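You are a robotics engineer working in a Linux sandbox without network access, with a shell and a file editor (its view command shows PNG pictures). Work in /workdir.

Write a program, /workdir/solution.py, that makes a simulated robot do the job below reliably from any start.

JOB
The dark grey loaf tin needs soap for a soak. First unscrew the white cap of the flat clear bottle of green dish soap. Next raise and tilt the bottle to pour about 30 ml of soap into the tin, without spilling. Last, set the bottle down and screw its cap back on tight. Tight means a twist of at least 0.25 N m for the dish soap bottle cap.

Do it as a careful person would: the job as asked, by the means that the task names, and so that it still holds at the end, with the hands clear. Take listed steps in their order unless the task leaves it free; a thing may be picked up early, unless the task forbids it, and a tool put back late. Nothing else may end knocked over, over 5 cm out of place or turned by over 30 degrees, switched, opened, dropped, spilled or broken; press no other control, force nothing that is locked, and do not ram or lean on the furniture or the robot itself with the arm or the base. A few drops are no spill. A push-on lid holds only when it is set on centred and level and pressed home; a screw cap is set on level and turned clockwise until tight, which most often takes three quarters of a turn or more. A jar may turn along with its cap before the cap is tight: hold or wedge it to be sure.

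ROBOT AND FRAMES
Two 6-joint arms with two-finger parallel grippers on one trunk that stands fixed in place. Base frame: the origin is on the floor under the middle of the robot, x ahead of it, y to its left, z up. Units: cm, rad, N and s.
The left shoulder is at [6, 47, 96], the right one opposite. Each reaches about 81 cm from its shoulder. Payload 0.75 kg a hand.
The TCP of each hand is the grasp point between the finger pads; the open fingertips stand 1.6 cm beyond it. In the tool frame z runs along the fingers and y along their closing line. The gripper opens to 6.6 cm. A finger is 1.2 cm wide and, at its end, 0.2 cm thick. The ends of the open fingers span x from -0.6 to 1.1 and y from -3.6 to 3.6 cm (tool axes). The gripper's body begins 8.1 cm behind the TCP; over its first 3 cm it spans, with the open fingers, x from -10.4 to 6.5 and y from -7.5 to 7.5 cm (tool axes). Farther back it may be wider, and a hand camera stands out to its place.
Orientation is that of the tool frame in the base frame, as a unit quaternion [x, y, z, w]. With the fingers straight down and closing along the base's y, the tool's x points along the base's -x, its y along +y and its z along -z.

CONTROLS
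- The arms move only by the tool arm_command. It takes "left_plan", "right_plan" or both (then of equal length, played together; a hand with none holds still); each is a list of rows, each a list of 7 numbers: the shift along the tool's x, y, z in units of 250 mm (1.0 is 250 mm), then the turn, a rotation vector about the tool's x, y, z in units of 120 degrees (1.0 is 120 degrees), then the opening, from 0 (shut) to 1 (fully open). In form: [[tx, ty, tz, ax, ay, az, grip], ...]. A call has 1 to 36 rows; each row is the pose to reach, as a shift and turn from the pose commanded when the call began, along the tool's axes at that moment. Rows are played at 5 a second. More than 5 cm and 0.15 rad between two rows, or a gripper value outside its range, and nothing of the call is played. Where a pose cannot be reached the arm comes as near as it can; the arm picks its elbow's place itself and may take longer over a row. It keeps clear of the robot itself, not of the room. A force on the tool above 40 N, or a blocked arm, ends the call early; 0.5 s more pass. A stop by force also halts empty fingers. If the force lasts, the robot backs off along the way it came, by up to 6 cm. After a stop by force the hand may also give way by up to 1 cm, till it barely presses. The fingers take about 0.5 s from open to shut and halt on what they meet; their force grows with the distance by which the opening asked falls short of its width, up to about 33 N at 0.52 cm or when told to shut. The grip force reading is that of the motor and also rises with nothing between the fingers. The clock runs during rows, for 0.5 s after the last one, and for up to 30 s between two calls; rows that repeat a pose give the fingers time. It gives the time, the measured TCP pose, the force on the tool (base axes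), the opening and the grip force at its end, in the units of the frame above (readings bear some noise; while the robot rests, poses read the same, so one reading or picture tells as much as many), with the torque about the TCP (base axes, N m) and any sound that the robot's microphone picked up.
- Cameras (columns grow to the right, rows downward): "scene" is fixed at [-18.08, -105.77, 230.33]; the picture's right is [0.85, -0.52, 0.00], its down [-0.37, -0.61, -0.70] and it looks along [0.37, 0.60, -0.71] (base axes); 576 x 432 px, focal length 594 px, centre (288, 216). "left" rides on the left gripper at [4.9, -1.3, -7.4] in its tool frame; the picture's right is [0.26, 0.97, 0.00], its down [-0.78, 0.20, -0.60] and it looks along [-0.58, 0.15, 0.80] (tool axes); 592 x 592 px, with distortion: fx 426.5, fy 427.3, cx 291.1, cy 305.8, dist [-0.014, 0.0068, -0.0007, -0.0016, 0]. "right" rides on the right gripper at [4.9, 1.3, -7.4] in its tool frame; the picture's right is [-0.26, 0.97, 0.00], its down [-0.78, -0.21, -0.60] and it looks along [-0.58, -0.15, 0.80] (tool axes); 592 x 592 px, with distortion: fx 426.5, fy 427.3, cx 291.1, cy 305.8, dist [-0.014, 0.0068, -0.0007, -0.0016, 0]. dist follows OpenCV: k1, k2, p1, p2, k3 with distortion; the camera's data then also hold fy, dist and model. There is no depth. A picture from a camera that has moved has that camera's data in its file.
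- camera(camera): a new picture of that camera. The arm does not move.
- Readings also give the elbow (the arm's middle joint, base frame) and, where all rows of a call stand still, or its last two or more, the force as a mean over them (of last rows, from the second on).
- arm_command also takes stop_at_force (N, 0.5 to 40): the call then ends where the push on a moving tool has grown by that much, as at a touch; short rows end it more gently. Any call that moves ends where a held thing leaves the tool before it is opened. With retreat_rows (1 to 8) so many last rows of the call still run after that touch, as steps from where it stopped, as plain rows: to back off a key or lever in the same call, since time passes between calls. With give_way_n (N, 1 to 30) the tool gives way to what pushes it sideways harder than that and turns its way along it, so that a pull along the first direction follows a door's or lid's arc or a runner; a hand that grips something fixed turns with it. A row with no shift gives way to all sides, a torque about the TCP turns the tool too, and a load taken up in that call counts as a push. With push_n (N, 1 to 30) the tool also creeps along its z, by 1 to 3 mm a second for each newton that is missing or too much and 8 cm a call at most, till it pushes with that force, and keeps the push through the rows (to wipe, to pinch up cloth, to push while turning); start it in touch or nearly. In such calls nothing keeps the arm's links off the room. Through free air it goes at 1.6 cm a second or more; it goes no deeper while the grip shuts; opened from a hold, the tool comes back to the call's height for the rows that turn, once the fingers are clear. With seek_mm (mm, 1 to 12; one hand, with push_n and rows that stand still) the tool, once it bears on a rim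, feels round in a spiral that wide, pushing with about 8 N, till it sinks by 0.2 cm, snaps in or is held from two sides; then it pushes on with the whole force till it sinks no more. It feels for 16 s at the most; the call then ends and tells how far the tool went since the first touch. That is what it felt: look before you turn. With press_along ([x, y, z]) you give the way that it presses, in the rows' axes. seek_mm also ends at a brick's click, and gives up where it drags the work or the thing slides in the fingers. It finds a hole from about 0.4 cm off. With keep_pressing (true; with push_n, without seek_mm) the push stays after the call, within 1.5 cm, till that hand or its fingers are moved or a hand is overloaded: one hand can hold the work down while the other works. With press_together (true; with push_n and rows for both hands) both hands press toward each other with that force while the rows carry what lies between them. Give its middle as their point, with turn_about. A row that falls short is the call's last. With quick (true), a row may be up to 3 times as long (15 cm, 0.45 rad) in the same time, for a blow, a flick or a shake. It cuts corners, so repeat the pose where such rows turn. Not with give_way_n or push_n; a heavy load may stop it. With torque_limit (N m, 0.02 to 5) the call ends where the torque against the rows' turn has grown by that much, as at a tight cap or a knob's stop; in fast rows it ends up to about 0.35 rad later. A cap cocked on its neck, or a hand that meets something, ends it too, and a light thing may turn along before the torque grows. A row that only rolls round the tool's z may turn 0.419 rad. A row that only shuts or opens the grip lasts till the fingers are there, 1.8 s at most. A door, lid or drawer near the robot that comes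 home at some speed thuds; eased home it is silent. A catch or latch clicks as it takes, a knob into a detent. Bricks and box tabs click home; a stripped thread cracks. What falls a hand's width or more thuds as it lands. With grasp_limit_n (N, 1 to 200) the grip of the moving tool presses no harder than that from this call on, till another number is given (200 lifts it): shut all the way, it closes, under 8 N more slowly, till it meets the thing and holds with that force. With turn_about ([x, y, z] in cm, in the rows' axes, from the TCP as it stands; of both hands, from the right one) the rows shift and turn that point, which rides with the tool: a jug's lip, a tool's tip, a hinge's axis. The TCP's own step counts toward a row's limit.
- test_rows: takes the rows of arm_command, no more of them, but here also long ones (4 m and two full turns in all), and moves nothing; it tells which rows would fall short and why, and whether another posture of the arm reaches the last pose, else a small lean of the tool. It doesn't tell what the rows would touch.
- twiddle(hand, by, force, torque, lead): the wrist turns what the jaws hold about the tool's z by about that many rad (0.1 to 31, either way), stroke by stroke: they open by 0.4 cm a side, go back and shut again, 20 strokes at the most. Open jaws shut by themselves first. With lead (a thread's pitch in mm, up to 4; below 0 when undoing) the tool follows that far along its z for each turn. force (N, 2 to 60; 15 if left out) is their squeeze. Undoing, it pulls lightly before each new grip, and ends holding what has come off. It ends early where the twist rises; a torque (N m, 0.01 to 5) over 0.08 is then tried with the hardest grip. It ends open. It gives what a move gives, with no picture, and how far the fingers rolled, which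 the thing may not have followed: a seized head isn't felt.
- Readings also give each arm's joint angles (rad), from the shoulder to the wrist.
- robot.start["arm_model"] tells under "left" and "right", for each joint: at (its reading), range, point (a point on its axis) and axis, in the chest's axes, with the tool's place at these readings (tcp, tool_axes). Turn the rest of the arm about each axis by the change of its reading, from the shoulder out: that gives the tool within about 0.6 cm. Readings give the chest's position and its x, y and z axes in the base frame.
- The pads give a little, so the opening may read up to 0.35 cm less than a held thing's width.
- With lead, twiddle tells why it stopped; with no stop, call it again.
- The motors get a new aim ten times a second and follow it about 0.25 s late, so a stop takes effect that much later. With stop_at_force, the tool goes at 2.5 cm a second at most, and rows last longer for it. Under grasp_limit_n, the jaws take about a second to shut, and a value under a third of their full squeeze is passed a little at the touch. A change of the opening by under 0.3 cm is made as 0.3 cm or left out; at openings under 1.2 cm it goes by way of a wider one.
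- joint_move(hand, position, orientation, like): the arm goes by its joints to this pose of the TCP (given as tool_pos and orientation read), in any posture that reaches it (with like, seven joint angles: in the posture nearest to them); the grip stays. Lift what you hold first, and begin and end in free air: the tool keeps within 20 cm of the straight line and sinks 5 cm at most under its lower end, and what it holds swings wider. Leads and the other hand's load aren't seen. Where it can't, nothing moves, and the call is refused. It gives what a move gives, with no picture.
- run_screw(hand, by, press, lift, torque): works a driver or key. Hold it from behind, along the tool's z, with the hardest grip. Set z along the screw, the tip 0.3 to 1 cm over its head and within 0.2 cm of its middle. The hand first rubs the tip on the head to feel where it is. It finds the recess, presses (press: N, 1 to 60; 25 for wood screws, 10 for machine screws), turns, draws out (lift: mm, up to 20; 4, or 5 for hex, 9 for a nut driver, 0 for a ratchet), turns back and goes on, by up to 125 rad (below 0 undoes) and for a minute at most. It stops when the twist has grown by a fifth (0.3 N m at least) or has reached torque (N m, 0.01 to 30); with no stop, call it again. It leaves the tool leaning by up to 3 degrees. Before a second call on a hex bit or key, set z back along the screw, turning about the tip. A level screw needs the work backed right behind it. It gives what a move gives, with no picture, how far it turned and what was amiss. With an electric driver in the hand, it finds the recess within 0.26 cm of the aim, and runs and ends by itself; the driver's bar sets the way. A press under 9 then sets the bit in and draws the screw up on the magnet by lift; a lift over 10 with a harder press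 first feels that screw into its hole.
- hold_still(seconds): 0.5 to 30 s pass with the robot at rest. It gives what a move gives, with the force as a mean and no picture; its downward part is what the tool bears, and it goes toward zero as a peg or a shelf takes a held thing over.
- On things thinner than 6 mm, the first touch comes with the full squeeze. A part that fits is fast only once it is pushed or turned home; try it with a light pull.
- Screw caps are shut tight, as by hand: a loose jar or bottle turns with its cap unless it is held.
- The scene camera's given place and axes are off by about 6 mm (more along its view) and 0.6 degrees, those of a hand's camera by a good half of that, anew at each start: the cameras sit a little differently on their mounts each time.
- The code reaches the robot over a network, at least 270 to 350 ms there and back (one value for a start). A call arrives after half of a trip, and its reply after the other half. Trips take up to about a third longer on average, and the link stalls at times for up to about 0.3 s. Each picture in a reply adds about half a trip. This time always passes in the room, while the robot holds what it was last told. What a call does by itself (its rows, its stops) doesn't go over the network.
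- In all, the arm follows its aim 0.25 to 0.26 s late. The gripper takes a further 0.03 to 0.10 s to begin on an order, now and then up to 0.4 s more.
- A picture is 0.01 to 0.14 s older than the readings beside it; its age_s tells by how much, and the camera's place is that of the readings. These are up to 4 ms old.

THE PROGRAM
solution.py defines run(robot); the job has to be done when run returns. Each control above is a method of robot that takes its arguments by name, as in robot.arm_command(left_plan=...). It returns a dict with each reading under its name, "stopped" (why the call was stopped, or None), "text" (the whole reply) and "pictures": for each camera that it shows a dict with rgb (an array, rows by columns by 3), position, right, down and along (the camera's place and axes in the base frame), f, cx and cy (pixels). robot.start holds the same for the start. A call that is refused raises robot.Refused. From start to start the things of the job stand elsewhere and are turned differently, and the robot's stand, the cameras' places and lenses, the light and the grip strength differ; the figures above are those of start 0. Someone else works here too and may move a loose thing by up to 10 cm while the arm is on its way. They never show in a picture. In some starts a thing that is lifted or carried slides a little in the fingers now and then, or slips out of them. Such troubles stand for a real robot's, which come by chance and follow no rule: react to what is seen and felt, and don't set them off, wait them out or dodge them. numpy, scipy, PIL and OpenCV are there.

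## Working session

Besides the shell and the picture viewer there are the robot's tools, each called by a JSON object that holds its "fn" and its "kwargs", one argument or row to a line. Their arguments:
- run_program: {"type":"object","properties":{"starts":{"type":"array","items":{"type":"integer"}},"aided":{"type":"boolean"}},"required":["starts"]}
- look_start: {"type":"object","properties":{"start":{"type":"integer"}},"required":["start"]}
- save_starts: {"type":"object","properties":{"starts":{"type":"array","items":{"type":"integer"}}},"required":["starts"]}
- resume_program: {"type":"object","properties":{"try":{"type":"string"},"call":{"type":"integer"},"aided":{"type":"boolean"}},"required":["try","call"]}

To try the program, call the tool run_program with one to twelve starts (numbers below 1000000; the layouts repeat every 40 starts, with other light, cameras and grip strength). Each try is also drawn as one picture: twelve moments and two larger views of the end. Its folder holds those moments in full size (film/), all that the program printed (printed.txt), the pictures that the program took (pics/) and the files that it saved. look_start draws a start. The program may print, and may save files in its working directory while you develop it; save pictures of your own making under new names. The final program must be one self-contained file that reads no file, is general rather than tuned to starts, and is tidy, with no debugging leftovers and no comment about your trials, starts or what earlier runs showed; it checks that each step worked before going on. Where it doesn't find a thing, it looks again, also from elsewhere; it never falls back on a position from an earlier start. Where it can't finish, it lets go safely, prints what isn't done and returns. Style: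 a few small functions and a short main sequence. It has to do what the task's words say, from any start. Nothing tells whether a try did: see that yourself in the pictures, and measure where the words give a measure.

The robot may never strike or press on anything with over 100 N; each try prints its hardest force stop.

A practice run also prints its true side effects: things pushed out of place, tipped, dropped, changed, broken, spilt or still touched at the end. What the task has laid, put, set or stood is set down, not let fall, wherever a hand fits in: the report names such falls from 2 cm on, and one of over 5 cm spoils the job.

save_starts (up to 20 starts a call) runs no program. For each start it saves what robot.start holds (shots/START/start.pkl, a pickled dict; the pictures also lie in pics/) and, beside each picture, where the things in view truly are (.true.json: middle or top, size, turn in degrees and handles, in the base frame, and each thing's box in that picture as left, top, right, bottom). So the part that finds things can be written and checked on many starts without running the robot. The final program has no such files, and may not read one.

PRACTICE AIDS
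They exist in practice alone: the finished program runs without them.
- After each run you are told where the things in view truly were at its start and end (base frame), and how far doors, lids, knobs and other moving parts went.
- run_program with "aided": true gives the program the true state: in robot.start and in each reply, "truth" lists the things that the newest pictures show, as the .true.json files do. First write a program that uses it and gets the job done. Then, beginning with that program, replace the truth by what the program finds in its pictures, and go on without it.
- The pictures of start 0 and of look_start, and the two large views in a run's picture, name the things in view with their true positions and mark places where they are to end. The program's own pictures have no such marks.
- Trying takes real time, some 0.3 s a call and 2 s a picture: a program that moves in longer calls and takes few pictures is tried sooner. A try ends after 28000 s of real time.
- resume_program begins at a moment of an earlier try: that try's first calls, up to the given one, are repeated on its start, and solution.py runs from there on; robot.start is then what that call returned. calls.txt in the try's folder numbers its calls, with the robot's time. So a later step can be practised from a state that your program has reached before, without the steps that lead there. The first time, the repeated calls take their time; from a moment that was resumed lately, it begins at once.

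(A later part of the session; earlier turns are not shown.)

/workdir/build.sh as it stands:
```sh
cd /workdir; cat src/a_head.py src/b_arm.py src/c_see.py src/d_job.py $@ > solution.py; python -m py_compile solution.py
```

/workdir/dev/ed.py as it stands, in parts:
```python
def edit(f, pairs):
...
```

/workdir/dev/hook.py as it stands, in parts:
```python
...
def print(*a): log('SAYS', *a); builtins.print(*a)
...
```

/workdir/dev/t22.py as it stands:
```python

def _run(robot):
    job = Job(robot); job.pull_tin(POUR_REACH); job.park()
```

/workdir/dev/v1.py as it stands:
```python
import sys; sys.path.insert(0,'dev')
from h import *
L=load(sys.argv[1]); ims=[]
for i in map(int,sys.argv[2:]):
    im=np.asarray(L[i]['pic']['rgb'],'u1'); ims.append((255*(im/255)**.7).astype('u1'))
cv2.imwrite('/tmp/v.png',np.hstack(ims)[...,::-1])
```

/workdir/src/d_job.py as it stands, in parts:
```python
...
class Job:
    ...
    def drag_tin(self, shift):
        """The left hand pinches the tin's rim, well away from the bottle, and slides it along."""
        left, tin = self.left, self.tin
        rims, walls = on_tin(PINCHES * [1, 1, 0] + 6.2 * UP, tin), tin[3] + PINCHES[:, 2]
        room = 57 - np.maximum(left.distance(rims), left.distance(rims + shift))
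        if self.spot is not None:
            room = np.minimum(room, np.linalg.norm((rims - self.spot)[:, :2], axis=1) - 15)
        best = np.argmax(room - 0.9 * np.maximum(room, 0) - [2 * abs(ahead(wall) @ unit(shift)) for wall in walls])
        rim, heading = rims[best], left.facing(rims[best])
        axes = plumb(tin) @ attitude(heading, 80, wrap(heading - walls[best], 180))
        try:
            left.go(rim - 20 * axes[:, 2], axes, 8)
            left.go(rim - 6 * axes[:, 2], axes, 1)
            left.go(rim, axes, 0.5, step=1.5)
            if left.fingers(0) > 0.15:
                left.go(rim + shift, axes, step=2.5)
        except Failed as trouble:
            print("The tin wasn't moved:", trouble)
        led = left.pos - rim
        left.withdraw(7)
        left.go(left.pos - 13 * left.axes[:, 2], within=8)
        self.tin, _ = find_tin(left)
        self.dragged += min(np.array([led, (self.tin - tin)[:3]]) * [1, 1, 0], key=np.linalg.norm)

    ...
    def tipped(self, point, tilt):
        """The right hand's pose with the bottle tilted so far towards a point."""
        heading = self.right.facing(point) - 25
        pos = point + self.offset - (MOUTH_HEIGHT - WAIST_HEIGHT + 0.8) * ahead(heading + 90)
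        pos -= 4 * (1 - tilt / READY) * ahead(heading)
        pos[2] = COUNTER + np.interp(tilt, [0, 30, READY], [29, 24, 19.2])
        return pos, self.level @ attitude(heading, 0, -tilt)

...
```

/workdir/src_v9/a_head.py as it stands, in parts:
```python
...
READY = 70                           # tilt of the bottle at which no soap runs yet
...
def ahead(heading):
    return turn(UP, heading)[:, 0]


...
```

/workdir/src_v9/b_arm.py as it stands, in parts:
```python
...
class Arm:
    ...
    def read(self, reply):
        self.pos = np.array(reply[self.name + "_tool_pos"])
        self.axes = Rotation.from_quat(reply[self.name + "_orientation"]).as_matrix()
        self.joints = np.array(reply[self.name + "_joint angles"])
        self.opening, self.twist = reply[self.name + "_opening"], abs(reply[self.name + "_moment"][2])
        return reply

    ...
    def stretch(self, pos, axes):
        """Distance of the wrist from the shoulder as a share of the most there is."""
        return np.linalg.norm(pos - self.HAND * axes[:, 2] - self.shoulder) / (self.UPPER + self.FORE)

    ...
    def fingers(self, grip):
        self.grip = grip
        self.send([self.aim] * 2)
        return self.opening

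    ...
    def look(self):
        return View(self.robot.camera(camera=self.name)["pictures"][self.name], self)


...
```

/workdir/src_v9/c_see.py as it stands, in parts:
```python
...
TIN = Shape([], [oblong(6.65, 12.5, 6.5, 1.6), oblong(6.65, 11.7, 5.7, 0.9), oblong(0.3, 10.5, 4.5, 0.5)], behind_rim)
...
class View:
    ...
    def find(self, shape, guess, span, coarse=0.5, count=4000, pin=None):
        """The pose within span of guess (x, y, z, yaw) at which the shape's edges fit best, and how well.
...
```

```bash
cd /workdir && for s in 152 77; do grep -v LAG runs/060_start$s/out.txt | grep -E "drag_tin|NOTE" | grep -v overview | sed 's/ q\[.*F\[/ F[/; s/<pull_tin//' | cut -c1-140; done
```

```text
4 19s l go<drag_tin [ 42.96  30.26 119.3 ] o6.6 F[ 0. -2.  4.] Mz0.01 TIN[53.4, 24.5, 93.5] y9 t0  
5 23s l go<drag_tin [ 43.23  32.18 116.11] o6.6 F[-3.  0.  1.] Mz0.01 TIN[53.4, 24.5, 93.5] y9 t0  
6 25s l go<drag_tin [ 45.08  31.17 102.32] o6.6 F[ 4. -1.  6.] Mz0.02 TIN[53.4, 24.5, 93.5] y9 t0  
7 28s l go<drag_tin [46.05 30.69 96.19] o6.6 F[ 3. -2.  6.] Mz0.01 TIN[53.4, 24.5, 93.5] y9 t0  
8 29s l fingers<drag_tin [46.03 30.46 96.15] o0.83 F[-3.  0.  3.] Mz-0.31 TIN[53.0, 25.4, 93.5] y7 t0  
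9 31s l go<drag_tin [44.78 28.57 96.92] o0.7 F[14. -4.  2.] Mz0.13 TIN[52.0, 24.2, 93.9] y11 t5  
10 32s l go<drag_tin [44.59 28.33 96.58] o0.75 F[-5.  7.  4.] Mz0.15 TIN[51.8, 23.8, 93.7] y10 t3  
11 33s l rest<withdraw<drag_tin [44.59 28.32 96.56] o0.74 F[-3.  3. -2.] Mz-0.08 TIN[51.8, 23.8, 93.7] y10 t3  
12 35s l fingers<withdraw<drag_tin [44.56 28.32 96.59] o6.54 F[-4.  2. -2.] Mz0.03 TIN[51.8, 23.9, 93.5] y10 t0  
13 38s l go<withdraw<drag_tin [ 43.75  29.05 103.06] o6.54 F[ 0. -1. -8.] Mz0.01 TIN[51.8, 23.9, 93.5] y10 t0  
14 40s l go<drag_tin [ 41.92  30.07 115.98] o6.54 F[ 0.  1. -9.] Mz-0.05 TIN[51.8, 23.9, 93.5] y10 t0  
   NOTE drag_tin dragged=[-1.31 -2.12  0.  ] 
4 19s l go<drag_tin [ 43.16  30.38 117.38] o6.61 F[ 3. -1.  7.] Mz-0.03 TIN[52.0, 23.3, 93.5] y169 t0  
5 22s l go<drag_tin [ 43.34  31.39 115.82] o6.61 F[-1.  1.  4.] Mz-0.09 TIN[52.0, 23.3, 93.5] y169 t0  
6 24s l go<drag_tin [ 45.77  31.69 102.18] o6.61 F[ 3. -2.  7.] Mz0.02 TIN[52.0, 23.3, 93.5] y169 t0  
7 26s l go<drag_tin [46.67 31.82 96.23] o6.61 F[ 2. -1.  7.] Mz0.06 TIN[52.0, 23.3, 93.5] y169 t0  
8 28s l fingers<drag_tin [46.62 31.66 96.13] o1.04 F[-3.  1.  5.] Mz-0.34 TIN[52.2, 24.5, 93.5] y170 t0  
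9 29s l go<drag_tin [45.57 30.23 97.04] o0.84 F[16. -3.  7.] Mz0.09 TIN[51.7, 23.7, 93.9] y174 t6  
10 30s l go<drag_tin [45.11 29.21 96.76] o0.87 F[ 5.  4. 12.] Mz0.28 TIN[51.2, 22.6, 93.8] y174 t4  
11 32s l rest<withdraw<drag_tin [45.1  29.18 96.76] o0.84 F[0. 3. 2.] Mz-0.02 TIN[51.2, 22.6, 93.8] y174 t4  
12 33s l fingers<withdraw<drag_tin [45.   28.98 96.77] o6.58 F[-1.  2. -1.] Mz-0.03 TIN[51.2, 22.8, 93.5] y174 t0  
13 35s l go<withdraw<drag_tin [ 43.64  28.57 103.05] o6.58 F[ -0.   1. -10.] Mz-0.04 TIN[51.2, 22.8, 93.5] y174 t0  
14 38s l go<drag_tin [ 41.36  28.18 115.87] o6.58 F[ -2.   2. -10.] Mz-0.04 TIN[51.2, 22.8, 93.5] y174 t0  
   NOTE drag_tin dragged=[ 0.05 -0.09  0.  ] 
18 56s l go<drag_tin [ 43.08  29.46 117.63] o6.58 F[-3.  1.  1.] Mz-0.09 TIN[51.2, 22.8, 93.5] y174 t0  
19 59s l go<drag_tin [ 43.33  30.73 115.39] o6.58 F[-1. -0.  2.] Mz-0.02 TIN[51.2, 22.8, 93.5] y174 t0  
20 61s l go<drag_tin [ 45.31  31.2  102.09] o6.58 F[16. -8.  5.] Mz-0.02 TIN[51.2, 22.8, 93.5] y174 t0  
21 64s l go<drag_tin [46.14 31.34 96.36] o6.58 F[ 3. -3.  6.] Mz0.03 TIN[49.1, 17.8, 93.5] y174 t0  
22 65s l fingers<drag_tin [46.21 31.33 96.31] o0.0 F[ 2. -1.  6.] Mz-0.01 TIN[49.1, 17.8, 93.5] y174 t0  
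23 66s l rest<withdraw<drag_tin [46.25 31.45 96.3 ] o0.0 F[ 5. -3.  2.] Mz-0.05 TIN[49.1, 17.8, 93.5] y174 t0  
24 68s l fingers<withdraw<drag_tin [46.26 31.48 96.3 ] o6.58 F[ 2. -2.  0.] Mz-0.03 TIN[49.1, 17.8, 93.5] y174 t0  
25 71s l go<withdraw<drag_tin [ 45.24  31.81 103.17] o6.58 F[ 0.  1. -9.] Mz-0.06 TIN[49.1, 17.8, 93.5] y174 t0  
26 73s l go<drag_tin [ 43.46  31.8  115.77] o6.58 F[-14.   8. -14.] Mz0.0 TIN[49.1, 17.8, 93.5] y174 t0  
   NOTE drag_tin dragged=[0.12 0.1  0.  ] 
```

```bash
cd /workdir && python - <<'E'
import sys; sys.path.insert(0,'dev')
from ed import edit
edit('src/d_job.py',[("""            if left.fingers(0) > 0.15:
""","""            near, fit = left.look().find(TIN, tin[:4], [6, 6, 1.5, 15], 0.4, 12000)
            if left.fingers(0) > 0.15:
""")])
E
sh build.sh dev/hook.py dev/t22.py; python - <<'E'
exec(open('/workdir/src/a_head.py').read()+open('/workdir/src/b_arm.py').read()+open('/workdir/src/c_see.py').read()+open('/workdir/src/d_job.py').read())
class R: start={'arm_model':{n:{'range':[[-3,3]]*7} for n in('left','right')},**{n+k:v for n in('left','right') for k,v in (('_tool_pos',[0,0,0]),('_orientation',[0,0,0,1]),('_joint angles',[0]*7),('_opening',0),('_moment',[0,0,0]))}}
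j=Job(R); j.offset=np.zeros(3); j.level=np.eye(3)
for D in (76,78,79,80,81,82,83): print(D, round(j.right.stretch(*j.tipped(j.right.shoulder+D*ahead(55),READY)),4))
E
grep -h "NOTE unscrew" runs/05[4569]_*/out.txt | sed 's/.*\[//; s/\].*//' | python -c "
import sys,numpy as np
a=np.loadtxt(sys.stdin); r=a[:,0]*np.cos(.96)+a[:,1]*np.sin(.96); print(len(a),r.mean().round(2),r.std().round(2),np.sort(r)[-5:].round(1))"
```

```text
76 0.9185
78 0.9506
79 0.9667
80 0.9828
81 0.9989
82 1.015
83 1.0311
46 -0.78 0.72 [0.  0.1 0.1 0.7 1.3]
```

{"fn": "run_program", "kwargs": {
  "starts": [152,77,137,139,150,114,70,192],
  "aided": true
}}

```text
start 152: the program ran to its end; ended at 65 s after 20 calls; force stops 0; side effects: none; picture: runs/061_start152/film.png
truly, at the start (base frame, cm): dish soap bottle middle [56.4, -8.0, 100.7], turned -39.0 degrees; loaf tin middle [53.4, 24.5, 93.5], turned 9.0 degrees; porridge bowl middle [60.5, 43.5, 93.4], turned -90.0 degrees; dish brush middle [32.0, 80.0, 92.0], turned -90.0 degrees; used fork middle [60.0, 56.0, 91.1], turned -6.0 degrees; greasy spoon middle [60.0, 61.0, 90.9], turned 3.0 degrees; mug of coffee middle [59.0, 71.5, 94.7], turned -120.0 degrees
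truly, at the end (base frame, cm): dish soap bottle middle [56.4, -8.0, 100.7], turned -39.0 degrees; loaf tin middle [51.7, 24.1, 93.5], turned 11.0 degrees; dish brush middle [32.0, 80.0, 92.0], turned -90.0 degrees; porridge bowl middle [60.5, 43.5, 93.4], turned -90.0 degrees
truly, parts that move: top drawer slides from 0 (shut) to 420 (open) mm: 0 at the start, 0 to 0 on the way, 0 at the end; kettle switch turns from 0 (shut) to 14 (open) degrees: 0 at the start, 0 to 0 on the way, 0 at the end; second drawer slides from 0 (shut) to 420 (open) mm: 0 at the start, 0 to 0 on the way, 0 at the end

start 77: the program ran to its end; ended at 141 s after 51 calls; force stops 0; side effects: none; picture: runs/061_start77/film.png
truly, at the start (base frame, cm): dish soap bottle middle [57.9, -1.5, 100.7], turned -76.0 degrees; loaf tin middle [52.0, 23.3, 93.5], turned 169.0 degrees; porridge bowl middle [60.5, 43.5, 93.4], turned -90.0 degrees; dish brush middle [32.0, 80.0, 92.0], turned -90.0 degrees; used fork middle [60.0, 56.0, 91.1], turned -6.0 degrees; greasy spoon middle [60.0, 61.0, 90.9], turned 3.0 degrees; mug of coffee middle [59.0, 71.5, 94.7], turned -120.0 degrees
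truly, at the end (base frame, cm): dish soap bottle middle [57.9, -1.5, 100.7], turned -76.0 degrees; loaf tin middle [50.7, 23.8, 93.5], turned -178.0 degrees; dish brush middle [32.0, 80.0, 92.0], turned -90.0 degrees; porridge bowl middle [60.5, 43.5, 93.4], turned -90.0 degrees
truly, parts that move: top drawer slides from 0 (shut) to 420 (open) mm: 0 at the start, 0 to 0 on the way, 0 at the end; kettle switch turns from 0 (shut) to 14 (open) degrees: 0 at the start, 0 to 0 on the way, 0 at the end; second drawer slides from 0 (shut) to 420 (open) mm: 0 at the start, 0 to 0 on the way, 0 at the end

start 137: the program ran to its end; ended at 53 s after 18 calls; force stops 0; side effects: loaf tin was pushed out of place; picture: runs/061_start137/film.png
truly, at the start (base frame, cm): dish soap bottle middle [55.1, -4.9, 100.7], turned -15.0 degrees; loaf tin middle [67.1, 22.0, 93.5], turned -3.0 degrees; dish brush middle [42.0, 80.0, 92.0], turned -90.0 degrees
truly, at the end (base frame, cm): dish soap bottle middle [55.1, -4.9, 100.7], turned -15.0 degrees; loaf tin middle [61.8, 15.9, 93.5], turned 1.0 degrees; dish brush middle [42.0, 80.0, 92.0], turned -90.0 degrees
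truly, parts that move: top drawer slides from 0 (shut) to 420 (open) mm: 0 at the start, 0 to 0 on the way, 0 at the end; second drawer slides from 0 (shut) to 420 (open) mm: 0 at the start, 0 to 0 on the way, 0 at the end; kettle switch turns from 0 (shut) to 14 (open) degrees: 0 at the start, 0 to 0 on the way, 0 at the end

start 139: the program ran to its end; ended at 22 s after 5 calls; force stops 0; side effects: none; picture: runs/061_start139/film.png
truly, at the start (base frame, cm): dish soap bottle middle [67.4, -11.6, 100.7], turned -53.0 degrees; loaf tin middle [56.1, 20.5, 93.5], turned -170.0 degrees; dish brush middle [37.0, 75.0, 92.0], turned -90.0 degrees; porridge bowl middle [65.5, 38.5, 93.4], turned -90.0 degrees
truly, at the end (base frame, cm): dish soap bottle middle [67.4, -11.6, 100.7], turned -53.0 degrees; loaf tin middle [56.1, 20.5, 93.5], turned -170.0 degrees; dish brush middle [37.0, 75.0, 92.0], turned -90.0 degrees

start 150: the program ran to its end; ended at 62 s after 20 calls; force stops 0; side effects: none; picture: runs/061_start150/film.png
truly, at the start (base frame, cm): dish soap bottle middle [63.2, -6.4, 100.7], turned -43.0 degrees; loaf tin middle [52.2, 26.8, 93.5], turned -175.0 degrees; porridge bowl middle [60.5, 43.5, 93.4], turned -90.0 degrees; dish brush middle [32.0, 80.0, 92.0], turned -90.0 degrees; used fork middle [60.0, 56.0, 91.1], turned -6.0 degrees; greasy spoon middle [60.0, 61.0, 90.9], turned 3.0 degrees; mug of coffee middle [59.0, 71.5, 94.7], turned -120.0 degrees
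truly, at the end (base frame, cm): dish soap bottle middle [63.2, -6.4, 100.7], turned -43.0 degrees; loaf tin middle [50.1, 24.6, 93.5], turned -173.0 degrees; dish brush middle [32.0, 80.0, 92.0], turned -90.0 degrees; porridge bowl middle [60.5, 43.5, 93.4], turned -90.0 degrees
truly, parts that move: top drawer slides from 0 (shut) to 420 (open) mm: 0 at the start, 0 to 0 on the way, 0 at the end; kettle switch turns from 0 (shut) to 14 (open) degrees: 0 at the start, 0 to 0 on the way, 0 at the end

start 114: the program ran to its end; ended at 23 s after 5 calls; force stops 0; side effects: none; picture: runs/061_start114/film.png
truly, at the start (base frame, cm): dish soap bottle middle [54.9, -0.8, 100.7], turned 46.0 degrees; loaf tin middle [52.8, 24.6, 93.5], turned -164.0 degrees; porridge bowl middle [60.5, 43.5, 93.4], turned -90.0 degrees; dish brush middle [32.0, 80.0, 92.0], turned -90.0 degrees; used fork middle [60.0, 56.0, 91.1], turned -6.0 degrees; greasy spoon middle [60.0, 61.0, 90.9], turned 3.0 degrees; mug of coffee middle [59.0, 71.5, 94.7], turned -120.0 degrees
truly, at the end (base frame, cm): dish soap bottle middle [54.9, -0.8, 100.7], turned 46.0 degrees; loaf tin middle [52.8, 24.6, 93.5], turned -164.0 degrees; porridge bowl middle [60.5, 43.5, 93.4], turned -90.0 degrees

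start 70: the program ran to its end; ended at 64 s after 20 calls; force stops 0; side effects: none; picture: runs/061_start70/film.png
truly, at the start (base frame, cm): dish soap bottle middle [63.2, -6.4, 100.7], turned -43.0 degrees; loaf tin middle [52.2, 26.8, 93.5], turned -175.0 degrees; porridge bowl middle [60.5, 43.5, 93.4], turned -90.0 degrees; dish brush middle [32.0, 80.0, 92.0], turned -90.0 degrees; used fork middle [60.0, 56.0, 91.1], turned -6.0 degrees; greasy spoon middle [60.0, 61.0, 90.9], turned 3.0 degrees; mug of coffee middle [59.0, 71.5, 94.7], turned -120.0 degrees
truly, at the end (base frame, cm): dish soap bottle middle [63.2, -6.4, 100.7], turned -43.0 degrees; loaf tin middle [51.5, 25.1, 93.5], turned -171.0 degrees; dish brush middle [32.0, 80.0, 92.0], turned -90.0 degrees; porridge bowl middle [60.5, 43.5, 93.4], turned -90.0 degrees
truly, parts that move: top drawer slides from 0 (shut) to 420 (open) mm: 0 at the start, 0 to 0 on the way, 0 at the end; kettle switch turns from 0 (shut) to 14 (open) degrees: 0 at the start, 0 to 0 on the way, 0 at the end; second drawer slides from 0 (shut) to 420 (open) mm: 0 at the start, 0 to 0 on the way, 0 at the end

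start 192: the program ran to its end; ended at 23 s after 5 calls; force stops 0; side effects: none; picture: runs/061_start192/film.png
truly, at the start (base frame, cm): dish soap bottle middle [56.4, -8.0, 100.7], turned -39.0 degrees; loaf tin middle [53.4, 24.5, 93.5], turned 9.0 degrees; porridge bowl middle [60.5, 43.5, 93.4], turned -90.0 degrees; dish brush middle [32.0, 80.0, 92.0], turned -90.0 degrees; used fork middle [60.0, 56.0, 91.1], turned -6.0 degrees; greasy spoon middle [60.0, 61.0, 90.9], turned 3.0 degrees; mug of coffee middle [59.0, 71.5, 94.7], turned -120.0 degrees
truly, at the end (base frame, cm): dish soap bottle middle [56.4, -8.0, 100.7], turned -39.0 degrees; loaf tin middle [53.4, 24.5, 93.5], turned 9.0 degrees; dish brush middle [32.0, 80.0, 92.0], turned -90.0 degrees; porridge bowl middle [60.5, 43.5, 93.4], turned -90.0 degrees
```

```bash
cd /workdir; for s in 152 77 137 150 70; do echo $s; grep -v LAG runs/061_start$s/out.txt | grep -E "FIT|fingers<drag|NOTE" | sed 's/ q\[.*Mz[^ ]*//; s/<pull_tin//' | cut -c1-120; done; python dev/v1.py 061_start77 1 3
```

```text
152
   FIT TIN 0.84 [53.94 25.8  90.13 11.02 -1.69  1.72] err[0.54 1.3  0.13] yaw2
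   FIT TIN 0.83 [53.88 25.06 90.26 10.98  2.28 -0.19] err[0.48 0.56 0.26] yaw2
9 30s l fingers<drag_tin [45.98 30.44 96.05] o0.83 TIN[53.0, 25.3, 93.5] y6 t0  
   FIT TIN 0.84 [52.57 24.17 90.36 12.27 -0.03  2.25] err[0.87 0.07 0.36] yaw1
   NOTE drag_tin dragged=[-1.37 -1.62  0.  ] 
77
   FIT TIN 0.83 [ 52.47  24.49  89.99 -10.44   3.92  -0.39] err[ 0.47  1.19 -0.01] yaw1
   FIT TIN 0.86 [ 51.41  23.11  90.38 -14.68   1.84   0.81] err[-0.59 -0.19  0.38] yaw-4
9 29s l fingers<drag_tin [46.67 31.62 96.19] o1.04 TIN[52.4, 24.5, 93.5] y171 t0  
   FIT TIN 0.86 [51.85 23.93 89.96 -6.06  3.64 -0.25] err[ 0.55  1.43 -0.04] yaw-0
   NOTE drag_tin dragged=[-0.62 -0.56  0.  ] 
   FIT TIN 0.84 [ 50.89  22.32  90.16 -10.07   4.59  -1.2 ] err[-0.41 -0.18  0.16] yaw-4
25 69s l fingers<drag_tin [45.4  30.59 96.08] o0.98 TIN[51.5, 24.0, 93.5] y175 t0  
   FIT TIN 0.82 [52.11 24.56 90.31 -2.37  4.    0.27] err[0.91 1.16 0.31] yaw-0
   NOTE drag_tin dragged=[-0.36  0.07  0.  ] 
   FIT TIN 0.84 [50.98 23.18 90.39 -6.4   4.44 -0.31] err[-0.22 -0.22  0.39] yaw-4
40 108s l fingers<drag_tin [45.39 30.81 96.35] o0.98 TIN[51.4, 24.6, 93.5] y179 t0  
   FIT TIN 0.71 [51.72 24.6  90.36  2.36  4.56  0.49] err[1.02 0.8  0.36] yaw0
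   NOTE drag_tin dragged=[-0.75  0.11  0.  ] 
137
   FIT TIN 0.84 [67.91 22.05 89.98 -4.29  0.2  -0.71] err[ 0.81  0.05 -0.02] yaw-1
   FIT TIN 0.56 [66.9  21.46 89.79 -5.15 -1.98 -0.31] err[-0.2  -0.54 -0.21] yaw-2
8 25s l fingers<drag_tin [55.87 23.17 96.22] o0.77 TIN[67.6, 22.0, 93.5] y-3 t0  
   FIT TIN 0.80 [61.98 15.75 89.92 -0.16  0.73 -1.09] err[ 0.18 -0.15 -0.08] yaw-1
   NOTE drag_tin dragged=[-5.69 -6.46  0.  ] 
150
   FIT TIN 0.81 [53.17 27.45 89.81  7.04  0.28  1.84] err[ 0.97  0.65 -0.19] yaw2
   FIT TIN 0.82 [52.62 26.88 89.75  5.88  2.88  0.64] err[ 0.42  0.08 -0.25] yaw1
9 30s l fingers<drag_tin [45.54 32.63 95.99] o0.88 TIN[52.0, 27.1, 93.5] y-176 t0  
   FIT TIN 0.86 [51.32 24.99 89.79  8.62  0.59  2.01] err[ 1.22  0.39 -0.21] yaw2
   NOTE drag_tin dragged=[-1.85 -2.46  0.  ] 
70
   FIT TIN 0.78 [51.85 25.58 89.29  8.12  3.07  0.29] err[-0.35 -1.22 -0.71] yaw3
   FIT TIN 0.78 [52.27 27.55 89.63  5.37  0.93 -0.92] err[ 0.07  0.75 -0.37] yaw0
9 30s l fingers<drag_tin [44.13 30.74 95.22] o0.9 TIN[52.4, 26.0, 93.5] y-172 t0  
   FIT TIN 0.82 [52.25 25.17 90.19 10.44  1.2   2.04] err[0.75 0.07 0.19] yaw1
   NOTE drag_tin dragged=[ 0.4  -0.41  0.  ] 
```

View /tmp/v.png

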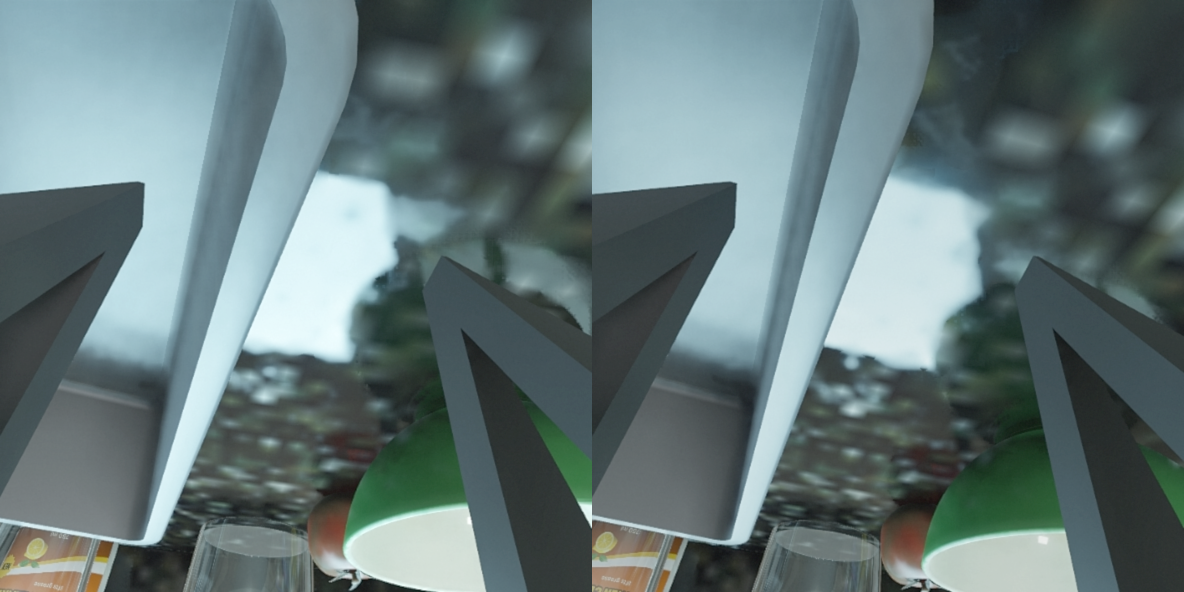

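```bash
cd /workdir && wc -l src/*.py && cat src/a_head.py src/b_arm.py
```

```text
   49 src/a_head.py
  185 src/b_arm.py
  188 src/c_see.py
  542 src/d_job.py
  964 total
"""Pour about 30 ml of dish soap into the loaf tin and close the bottle again.

The right hand carries, holds and tilts the bottle; the left hand works the cap and watches.
Lengths are in cm; angles are in degrees, except for joints and turns of the cap (rad).
"""
from contextlib import suppress

import cv2
import numpy as np
from scipy import ndimage, optimize
from scipy.spatial.transform import Rotation

UP = np.array([0.0, 0.0, 1.0])
COUNTER = 90.0                       # height of the worktop
CAP_HEIGHT, CAP_TOP = 1.8, 21.7
MOUTH_HEIGHT, WAIST_HEIGHT = 21.3, 13.0
LIFT = 1.15                          # how high the bottle is carried by its cap
SOAP = 30.0                          # ml
READY = 70                           # tilt of the bottle at which no soap runs yet
POUR_REACH = 78.5                    # of the bottle's mouth from the right shoulder, with some to spare


class Failed(Exception):
    """A step didn't work."""


class Slipped(Failed):
    """A hand has lost what it held."""


def turn(axis, degrees):
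    return Rotation.from_rotvec(np.asarray(axis, float) * np.radians(degrees)).as_matrix()


def ahead(heading):
    return turn(UP, heading)[:, 0]


def attitude(heading, pitch, roll=0.0):
    """Tool axes with the fingers along heading, pitch below level; at roll 0 the camera is underneath."""
    return turn(UP, heading) @ turn([0, 1, 0], 90 + pitch) @ turn(UP, roll)


def unit(v):
    return v / (np.linalg.norm(v, axis=-1, keepdims=True) + 1e-12)


def wrap(angle, period):
    return (angle + period / 2) % period - period / 2


# ---------------------------------------------------------------- arms

class Arm:
    """One arm: its kinematics, its last readings, and moves that make up for joint friction."""
    UPPER, FORE, HAND, CRANK = 30.59, 29.99, 19.97, 0.196
    LONGEST = 0.9935                                     # stretch at which the elbow is still safely bent
    SINK = np.array([0, 0.013, 0, 0, 0, 0, 0])           # lets the stretched arm down by about a centimetre
    LAG = np.radians([[0, -0.1, 0, -0.35, 0, 0, 0],      # joint angles less those asked for, when they rise
                      [0.3, 1.9, 0, 0.45, 0, 0.5, 0]])   # and when they fall

    def __init__(self, robot, name):
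        self.robot, self.name = robot, name
        self.side = 1 if name == "right" else -1
        self.shoulder = np.array([6.0, -47.0 * self.side, 96.0])
        self.lag = self.LAG.copy()
        self.limits = np.transpose(robot.start["arm_model"][name]["range"]) * 0.99
        self.limits[0, 3] = self.CRANK + 0.18
        self.way = np.zeros(7, int)          # row of self.lag that holds for each joint
        self.grip = 1.0
        self.read(robot.start)
        self.aim = (self.pos, self.axes)

    def read(self, reply):
        self.pos = np.array(reply[self.name + "_tool_pos"])
        self.axes = Rotation.from_quat(reply[self.name + "_orientation"]).as_matrix()
        self.joints = np.array(reply[self.name + "_joint angles"])
        self.opening, self.twist = reply[self.name + "_opening"], abs(reply[self.name + "_moment"][2])
        return reply

    def facing(self, point):
        return np.degrees(np.arctan2(point[1] - self.shoulder[1], point[0] - self.shoulder[0]))

    def distance(self, points):
        return np.linalg.norm((points - self.shoulder)[..., :2], axis=-1)

    def stretch(self, pos, axes):
        """Distance of the wrist from the shoulder as a share of the most there is."""
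        return np.linalg.norm(pos - self.HAND * axes[:, 2] - self.shoulder) / (self.UPPER + self.FORE)

    def pose_of(self, q):
        pan, upper, fore = self.side * q[0], q[1] + self.CRANK, q[1] + q[3]
        axes = (Rotation.from_euler("ZY", [pan, fore])
                * Rotation.from_euler("ZYZ", [self.side * q[4], q[5], self.side * q[6]])).as_matrix()
        out = self.UPPER * np.sin(upper) + self.FORE * np.sin(fore)
        high = self.UPPER * np.cos(upper) + self.FORE * np.cos(fore)
        return self.shoulder + [out * np.cos(pan), out * np.sin(pan), high] + self.HAND * axes[:, 2], axes

    def joints_for(self, pos, axes):
        wrist = (pos - self.HAND * axes[:, 2] - self.shoulder) / max(self.stretch(pos, axes) / self.LONGEST, 1)
        a, b, d = self.UPPER, self.FORE, np.linalg.norm(wrist)
        pan, lean = np.arctan2(wrist[1], wrist[0]), np.arccos(wrist[2] / d)
        upper = lean - np.arccos((a * a + d * d - b * b) / (2 * a * d)) - self.CRANK
        fore = lean + np.arccos((b * b + d * d - a * a) / (2 * b * d))
        m = Rotation.from_euler("ZY", [pan, fore]).as_matrix().T @ axes
        twist, bend = np.arctan2(m[1, 2], m[0, 2]), np.arccos(np.clip(m[2, 2], -1, 1))
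        roll = np.arctan2(m[1, 0] - m[0, 1], m[0, 0] + m[1, 1]) - twist
        options = [np.array([self.side * pan, upper, 0, fore - upper, self.side * wrap(twist + flip, 2 * np.pi),
                             sign * bend, self.side * wrap(roll - flip, 2 * np.pi)])
                   for flip, sign in ((0, 1), (np.pi, -1))]
        return min(options, key=lambda q: abs(q[4] - self.joints[4]) + 1.5 * (q[5] * self.joints[5] < 0)
                   + 8 * max(abs(q[4]) - 2.6, 0))

    def send(self, poses, **options):
        """Play poses as they are; returns why the arm stopped early, or None."""
        while poses:
            (pos, axes), rows = self.aim, []
            for p, r in poses[:36]:
                spin = Rotation.from_matrix(axes.T @ r).as_rotvec(degrees=True)
                if np.linalg.norm(spin) > 170:
                    break
                rows.append([*(axes.T @ (p - pos) / 25), *spin / 120, self.grip])
            reply = self.read(self.robot.arm_command(**{self.name + "_plan": np.array(rows).tolist()}, **options))
            if reply["stopped"]:
                self.aim, self.lag = (self.pos, self.axes), self.LAG.copy()
                return reply["stopped"]
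            if "out of reach" in reply["text"]:
                self.anchor()
                return "out of reach"
            self.aim, poses = poses[len(rows) - 1], poses[len(rows):]
        return None

    def anchor(self):
        """Command the pose that is read, after the robot has shifted the one that the rows count from."""
        self.aim, self.lag = (self.pos, self.axes), self.LAG.copy()
        with suppress(self.robot.Refused):
            self.read(self.robot.joint_move(hand=self.name, position=self.pos.tolist(),
                                            orientation=Rotation.from_matrix(self.axes).as_quat().tolist(),
                                            like=self.joints_for(*self.aim).tolist()))

    def drive(self, goal, step=4.0):
        """Go by the joints, asking for as much more as friction will hold each of them back."""
        for _ in range(4):
            self.way = np.where(np.abs(goal - self.joints) > 0.0015, goal < self.joints, self.way)
            first, end = np.clip([self.joints, goal] - self.lag[self.way, range(7)], *self.limits)
            length = np.linalg.norm(self.pose_of(end)[0] - self.pose_of(first)[0])
            count = int(1.6 * max(length / step, np.abs(end - first).max() / 0.13)) + 2
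            poses = [self.aim]
            for share in 0.5 - 0.5 * np.cos(np.linspace(0, np.pi, count + 1)[1:]):
                poses += between(poses[-1], self.pose_of(first + share * (end - first)))
            stopped = self.send(poses[1:])
            if not stopped:
                return end
            if "left the tool" in stopped:
                raise Slipped(f"the {self.name} hand lost what it held")
            if "force" in stopped and self.stretch(self.pos, self.axes) < 0.91:
                break                                # only a stretched arm reads its friction as such a force
            step /= 2
        raise Failed(f"the {self.name} arm was stopped: {stopped}")

    def go(self, pos, axes=None, within=0.6, step=4.0):
        """Move through free air, and again while the readings are too far off; lean outward if the reach needs it."""
        axes = self.axes if axes is None else axes
        outward = unit(np.cross(axes[:, 2], pos - self.shoulder))
        goals = [np.clip(self.joints_for(pos, turn(outward, lean) @ axes), *self.limits) for lean in range(9)]
        goal = min(goals, key=lambda q: round(np.linalg.norm(self.pose_of(q)[0] - pos), 1))
        if np.linalg.norm(self.pose_of(goal)[0] - pos) > within:
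            raise Failed(f"the {self.name} arm can't reach {np.round(pos)}")
        for _ in range(4):
            for_real = np.abs(goal - self.joints) > 0.0015
            asked = self.drive(goal, step)
            for j in (0, 1, 3, 5):
                if for_real[j]:
                    self.lag[self.way[j], j] = np.clip(self.joints[j] - asked[j], -0.1, 0.1)
            if abs(self.joints[5]) > 1:              # a bent wrist twists the forearm, whichever way it came
                self.lag[:, 4] = np.clip(self.joints[4] - asked[4], -0.02, 0.02)
            if np.linalg.norm(self.pos - self.pose_of(goal)[0]) < within:
                break

    def rest(self, press=0.0):
        """Take the strain off the joints, which would creep under it; bear down from the shoulder instead."""
        lag = self.LAG + np.clip(self.lag - self.LAG, -0.01, 0.01)
        easy = self.joints - lag.mean(axis=0) + press * self.SINK
        self.send(between(self.aim, self.pose_of(np.clip(easy, *self.limits))))

    def bear_down(self, poses):
        """Play poses while the tool creeps along its fingers to keep a light push."""
        height = self.pos[2]
        if not self.send(poses, push_n=2):
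            self.aim = (self.aim[0] + (self.pos[2] - height) * UP, self.aim[1])

    def roll(self, angle, rise=0.0, rate=0.35, **options):
        """Turn the wrist about the fingers (rad, clockwise seen from the wrist)."""
        pos, axes = self.aim
        return self.send([(pos + rise * s * UP, axes @ turn(UP, np.degrees(angle * s)))
                          for s in np.linspace(0, 1, int(abs(angle) / rate) + 2)[1:]], **options)

    def fingers(self, grip):
        self.grip = grip
        self.send([self.aim] * 2)
        return self.opening

    def lower(self, pos, axes):
        """Sink to pos, and on until what the hand holds bears on something."""
        asked = self.drive(self.joints_for(pos, axes), step=0.6)
        for count in range(8):
            height = self.pos[2]
            stopped = self.send([self.pose_of(asked + (count + share / 3) * self.SINK) for share in (1, 2, 3)])
            if stopped or height - self.pos[2] < 0.3:
                return
        raise Failed(f"what the {self.name} hand holds found no footing")

    def withdraw(self, distance):
        """Open the fingers and draw them straight back."""
        self.rest()
        self.fingers(1)
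        self.go(self.pos - distance * self.axes[:, 2], within=2.5, step=2)

    def stir(self, middle, radius):
        """Bear down and spiral the fingertips out from middle and back, by the wrist, where friction is least."""
        (pos, axes), drift = self.aim, (self.pos - middle) * [1, 1, 0]
        shifts = [radius * np.sin(np.pi * s) ** 0.7 * ahead(1080 * s) - drift for s in np.arange(1, 30) / 30] + [-drift]
        leans = Rotation.from_rotvec(np.cross(shifts, UP) / self.HAND).as_matrix() @ axes
        self.bear_down([(pos + self.HAND * (lean - axes)[:, 2], lean) for lean in leans])

    def look(self):
        return View(self.robot.camera(camera=self.name)["pictures"][self.name], self)


def between(start, end):
    """Poses on the straight way to end, each within a row's reach of the one before."""
    shift, spin = end[0] - start[0], Rotation.from_matrix(end[1] @ start[1].T)
    count = int(max(np.linalg.norm(shift) / 4.8, spin.magnitude() / 0.145)) + 1
    return [(start[0] + shift * s, (spin ** s).as_matrix() @ start[1]) for s in np.arange(1, count + 1) / count]
```

```bash
cd /workdir && cat src/c_see.py
```

```text
# ---------------------------------------------------------------- shapes

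def rings(sections, power=2.0, count=48):
    """Level superellipses, one for each (height, half length, half width)."""
    height, a, b = np.array(sections, float).T[:, :, None]
    t = np.linspace(0, 2 * np.pi, count, endpoint=False)
    radius = (np.abs(np.cos(t)) ** power + np.abs(np.sin(t)) ** power) ** (-1 / power)
    return np.stack(np.broadcast_arrays(a * radius * np.cos(t), b * radius * np.sin(t), height), axis=-1)


def along_loop(points):
    return np.roll(points, -1, axis=-2) - np.roll(points, 1, axis=-2)


def skin(sections, power=2.0, spacing=0.25):
    """Points and normals of a smooth surface through the sections."""
    sections = np.array(sections, float)
    run = np.r_[0, np.cumsum(np.linalg.norm(np.diff(sections[:, :2], axis=0), axis=1))]
    points = rings(np.transpose([np.interp(np.arange(0, run[-1], spacing), run, c) for c in sections.T]), power)
    return points, unit(np.cross(along_loop(points), np.gradient(points, axis=0)))


def oblong(height, a, b, corner):
    """A level rectangle with round corners, as evenly spaced points."""
    t = np.linspace(0, 2 * np.pi, 41) + 1e-3
    way = np.c_[np.cos(t), np.sin(t)]
    line = np.sign(way) * [a - corner, b - corner] + corner * way
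    run = np.r_[0, np.cumsum(np.linalg.norm(np.diff(line, axis=0), axis=1))]
    steps = np.arange(0, run[-1], 0.8)
    return np.c_[np.interp(steps, run, line[:, 0]), np.interp(steps, run, line[:, 1]), np.full(len(steps), height)]


def label(low, high, half, side):
    """The border of a label on one of the bottle's flat sides."""
    x, z, _ = rings([(0, half, (high - low) / 2)], 4)[0].T
    z = z + (low + high) / 2
    a, b = (np.interp(z, *np.transpose(BODY)[[0, k]]) for k in (1, 2))
    return np.c_[x, side * b * (1 - np.abs(x / a) ** 2.6) ** (1 / 2.6), z]


class Shape:
    """Smooth surfaces and closed lines, about a point on the worktop."""

    def __init__(self, skins=(), loops=(), hidden=None):
        self.skins, self.loops, self.hidden = skins, loops, hidden

    def outline(self, eye):
        """Points of the edges that show from eye, and the way that they run."""
        parts = [(loop, along_loop(loop)) for loop in self.loops]
        for points, normals in self.skins:
            front = np.sum(normals * (points - eye), axis=-1) < 0
            rim = front & ~ndimage.minimum_filter(front, footprint=[[0, 1, 0], [1, 1, 1], [0, 1, 0]], mode="nearest")
            parts.append((points[rim], np.cross(normals[rim], points[rim] - eye)))
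        points, ways = (np.concatenate(column) for column in zip(*parts))
        shown = ~self.hidden(points, eye) if self.hidden else np.ones(len(points), bool)
        return points[shown], ways[shown]


def crossing(points, eye, height):
    """Where the sight lines to the points pass through a height."""
    return (eye + (points - eye) * ((eye[2] - height) / (eye[2] - points[..., 2:])))[..., :2]


def behind_rim(points, eye):
    return (points[..., 2] < 6) & np.any(np.abs(crossing(points, eye, 6.7)) > [11.6, 5.6], axis=-1)


def behind_cap(points, eye):
    off_axis = np.min([np.linalg.norm(crossing(points, eye, height), axis=1) for height in (20, 21.6)], axis=0)
    return (points[:, 2] < 19.5) & (off_axis < 1.5)


# The bottle's sections, as (height, half length, half width).
BODY = [(0, 3.0, 1.5), (0.05, 3.4, 1.85), (0.4, 3.7, 2.1), (3, 3.92, 2.25), (4.5, 3.95, 2.25), (8, 3.75, 2.2),
        (10, 3.5, 2.1), (12.5, 3.33, 2.0), (14, 3.55, 2.1), (15.5, 3.8, 2.2), (16.5, 3.6, 2.15), (17.5, 3.1, 2.1),
        (18.3, 2.4, 1.9), (18.9, 1.3, 1.3)]
CAP_SKIN = skin([(h, r, r) for h, r in ((19.9, 1.3), (19.9, 1.58), (20.3, 1.58), (20.4, 1.48), (21.55, 1.46),
                                        (21.7, 1.3), (21.7, 1.0))], spacing=0.1)
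CAP_RIM = rings([(21.62, 1.42, 1.42)])[0]
CAP = Shape([CAP_SKIN], [CAP_RIM])
BODY_SKIN = skin(BODY, 2.6, 0.4)
BOTTLE = Shape([CAP_SKIN, BODY_SKIN], [CAP_RIM, label(1.7, 13, 3.0, -1), label(2.7, 10.6, 2.6, 1)], behind_cap)
OPEN = Shape([BODY_SKIN], list(rings([(21.3, 1.27, 1.27), (21.3, 1.05, 1.05)])))
TIN = Shape([], [oblong(6.65, 12.5, 6.5, 1.6), oblong(6.65, 11.7, 5.7, 0.9), oblong(0.3, 10.5, 4.5, 0.5)], behind_rim)
FLOOR = np.mgrid[-10.4:10.5:0.2, -4.4:4.5:0.2, 0.4:1].T[0]
INSIDE = np.mgrid[-8.5:8.6:0.5, -2.5:2.6:0.5, 0:1].reshape(3, -1).T       # where the soap may land
PINCHES = np.array([[x, y, 0] for x in (-7, -3.5, 0, 3.5, 7) for y in (-6.1, 6.1)]
                   + [[-12.1, 0, 90], [12.1, 0, 90]])                     # places on the rim, and the way that it runs


# ---------------------------------------------------------------- pictures

LEFT_CAMERA = np.array([4.9, -1.3, -7.4])
PAST_FINGERS = turn([0, 1, 0], 11) @ turn(UP, 15)        # tool axes for which z shows in the picture's free strip


class View:
    """A picture of a hand's camera, with its edges and the part that the fingers leave free."""
    FINGER = np.array([[-0.8, -0.1, 1.8], [1.3, -0.1, 1.8], [-2.2, 0, -5], [-2.2, 3.2, -5], [2.9, 3.2, -5]])

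    def __init__(self, picture, arm):
        self.lens = np.array([[picture["f"], 0, picture["cx"]], [0, picture.get("fy", picture["f"]), picture["cy"]],
                              [0, 0, 1]])
        self.rgb = cv2.undistort(np.asarray(picture["rgb"], np.uint8), self.lens,
                                 np.array(picture.get("dist", [0] * 5), float)).astype(np.float32)
        self.eye, self.pivot = np.array(picture["position"]), arm.pos
        self.axes = np.array([picture["right"], picture["down"], picture["along"]])
        self.free = np.zeros(self.rgb.shape[:2], np.uint8)
        self.free[4:-4, 4:-4] = 1
        for side in (1, -1):
            self.hide((self.FINGER + [0, arm.opening / 2, 0]) * [1, side, 1] @ arm.axes.T + arm.pos)
        smooth = np.sqrt(cv2.GaussianBlur(self.rgb, (0, 0), 0.8) + 8)
        gradient = cv2.Sobel(smooth, -1, 1, 0) + 1j * cv2.Sobel(smooth, -1, 0, 1)
        power = np.sum(np.abs(gradient) ** 2, axis=2)
        self.edges = np.sum(gradient ** 2, axis=2) / (power + 3)

    def pixels(self, points):
        """Places in the picture as column + i row."""
        q = (points - self.eye) @ (self.lens @ self.axes).T
        return (q[..., 0] + 1j * q[..., 1]) / np.maximum(q[..., 2], 0.5)

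    def hide(self, points):
        at = self.pixels(points)
        cv2.fillConvexPoly(self.free, cv2.convexHull(np.c_[at.real, at.imag].astype(np.int32)), 0)

    def sample(self, image, at):
        rows, columns = np.clip(at.imag + 0.5, 0, image.shape[0] - 1), np.clip(at.real + 0.5, 0, image.shape[1] - 1)
        return image[rows.astype(int), columns.astype(int)]

    def place(self, points, poses):
        """Where the camera takes the points to be; a pose is x, y, z, yaw and the camera's own lean."""
        lean = Rotation.from_rotvec(poses[:, 4:] @ np.eye(2, 3), degrees=True).as_matrix()
        spin = Rotation.from_rotvec(poses[:, 3:4] * UP, degrees=True).as_matrix()
        shift = np.einsum("mij,mj->mi", lean, poses[:, :3] - self.pivot) + self.pivot
        return points @ np.swapaxes(lean @ spin, 1, 2) + shift[:, None]

    def trace(self, shape, pose, poses):
        points, ways = shape.outline(turn(UP, -pose[3]) @ (self.eye - pose[:3]))
        at = self.pixels(self.place(points, poses))
        way = self.pixels(self.place(points + 0.1 * unit(ways), poses)) - at
        return at, way / (np.abs(way) + 1e-9)

    def match(self, shape, pose, poses, blur):
        """For each pose, how well the picture's edges follow the outline, and what share of it is in view."""
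        field, scores = ndimage.gaussian_filter(self.edges * self.free, blur) * self.free, []
        for part in np.array_split(poses, len(poses) // 500 + 1):
            at, way = self.trace(shape, pose, part)
            scores.append([-(self.sample(field, at) * np.conj(way) ** 2).real.mean(axis=1),
                           self.sample(self.free, at).mean(axis=1)])
        return np.hstack(scores)

    def caps(self, middle, reach):
        """The places within reach of middle over which something looks like a white cap, best first."""
        middle = np.r_[middle[:2], COUNTER, 0, 0, 0]
        grid = middle + np.mgrid[-reach:reach:0.25, -reach:reach:0.25].T @ np.eye(2, 6)
        poses, pale = grid.reshape(-1, 6), self.rgb.min(axis=2)
        top = self.pixels(self.place(rings([(CAP_TOP, 0.8, 0.8)], count=8)[0], poses))
        white = np.minimum(self.sample(pale, top).min(axis=1) / np.percentile(pale, 99), 1)
        score = (self.match(CAP, middle, poses, 2)[0] * white ** 2).reshape(grid.shape[:2])
        peaks = score == ndimage.maximum_filter(score, 15)
        return grid[peaks][np.argsort(-score[peaks]), :3]

    def find(self, shape, guess, span, coarse=0.5, count=4000, pin=None):
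        """The pose within span of guess (x, y, z, yaw) at which the shape's edges fit best, and how well.

        With pin, the search begins with poses that show the shape's axis at that height where guess does.
        """
        rng = np.random.default_rng(0)
        guess, span = np.r_[guess, 0, 0], np.r_[span, 8, 8]
        poses, best = guess + span * rng.uniform(-1, 1, (count, 6)) * [1, 1, 0.5, 1, 0.7, 0.7], guess
        if pin:
            seems = self.place(np.array([pin * UP]), poses)[:, 0]
            poses[:, :2] += crossing(guess[:3] + pin * UP, self.eye, seems[:, 2:]) - seems[:, :2]
        widest = coarse * self.lens[0, 0] / np.linalg.norm(guess[:3] + 15 * UP - self.eye)
        for blur in np.geomspace(max(widest, 1.5), 0.6, 12):
            fits, seen = self.match(shape, best, poses, blur)
            off = ((poses - guess) / (span + 1e-6)) ** 2
            cost = 0.03 * off[:, [2, 4, 5]].sum(axis=1) + (off.max(axis=1) > 1) - fits / (seen + 0.3)
            order = np.argsort(cost)[:40]
            best, fit = poses[order[0]], fits[order[0]] / max(seen[order[0]], 0.4)
            at, way = self.trace(shape, best, best + 0.02 * np.r_[np.zeros((1, 6)), np.diag(span)])
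            slope = (((at[1:] - at[0]) * np.conj(way[0])).imag / (0.02 * blur))[:, self.sample(self.free, at[0]) > 0]
            spread = np.linalg.inv(slope @ slope.T / max(slope.shape[1], 1) + 12 * np.eye(6))
            steps = rng.multivariate_normal(np.zeros(6), 0.3 * spread, (24, 40)) * span
            poses = np.r_[poses[order], (poses[order] + steps).reshape(-1, 6)]
        return best, fit
```

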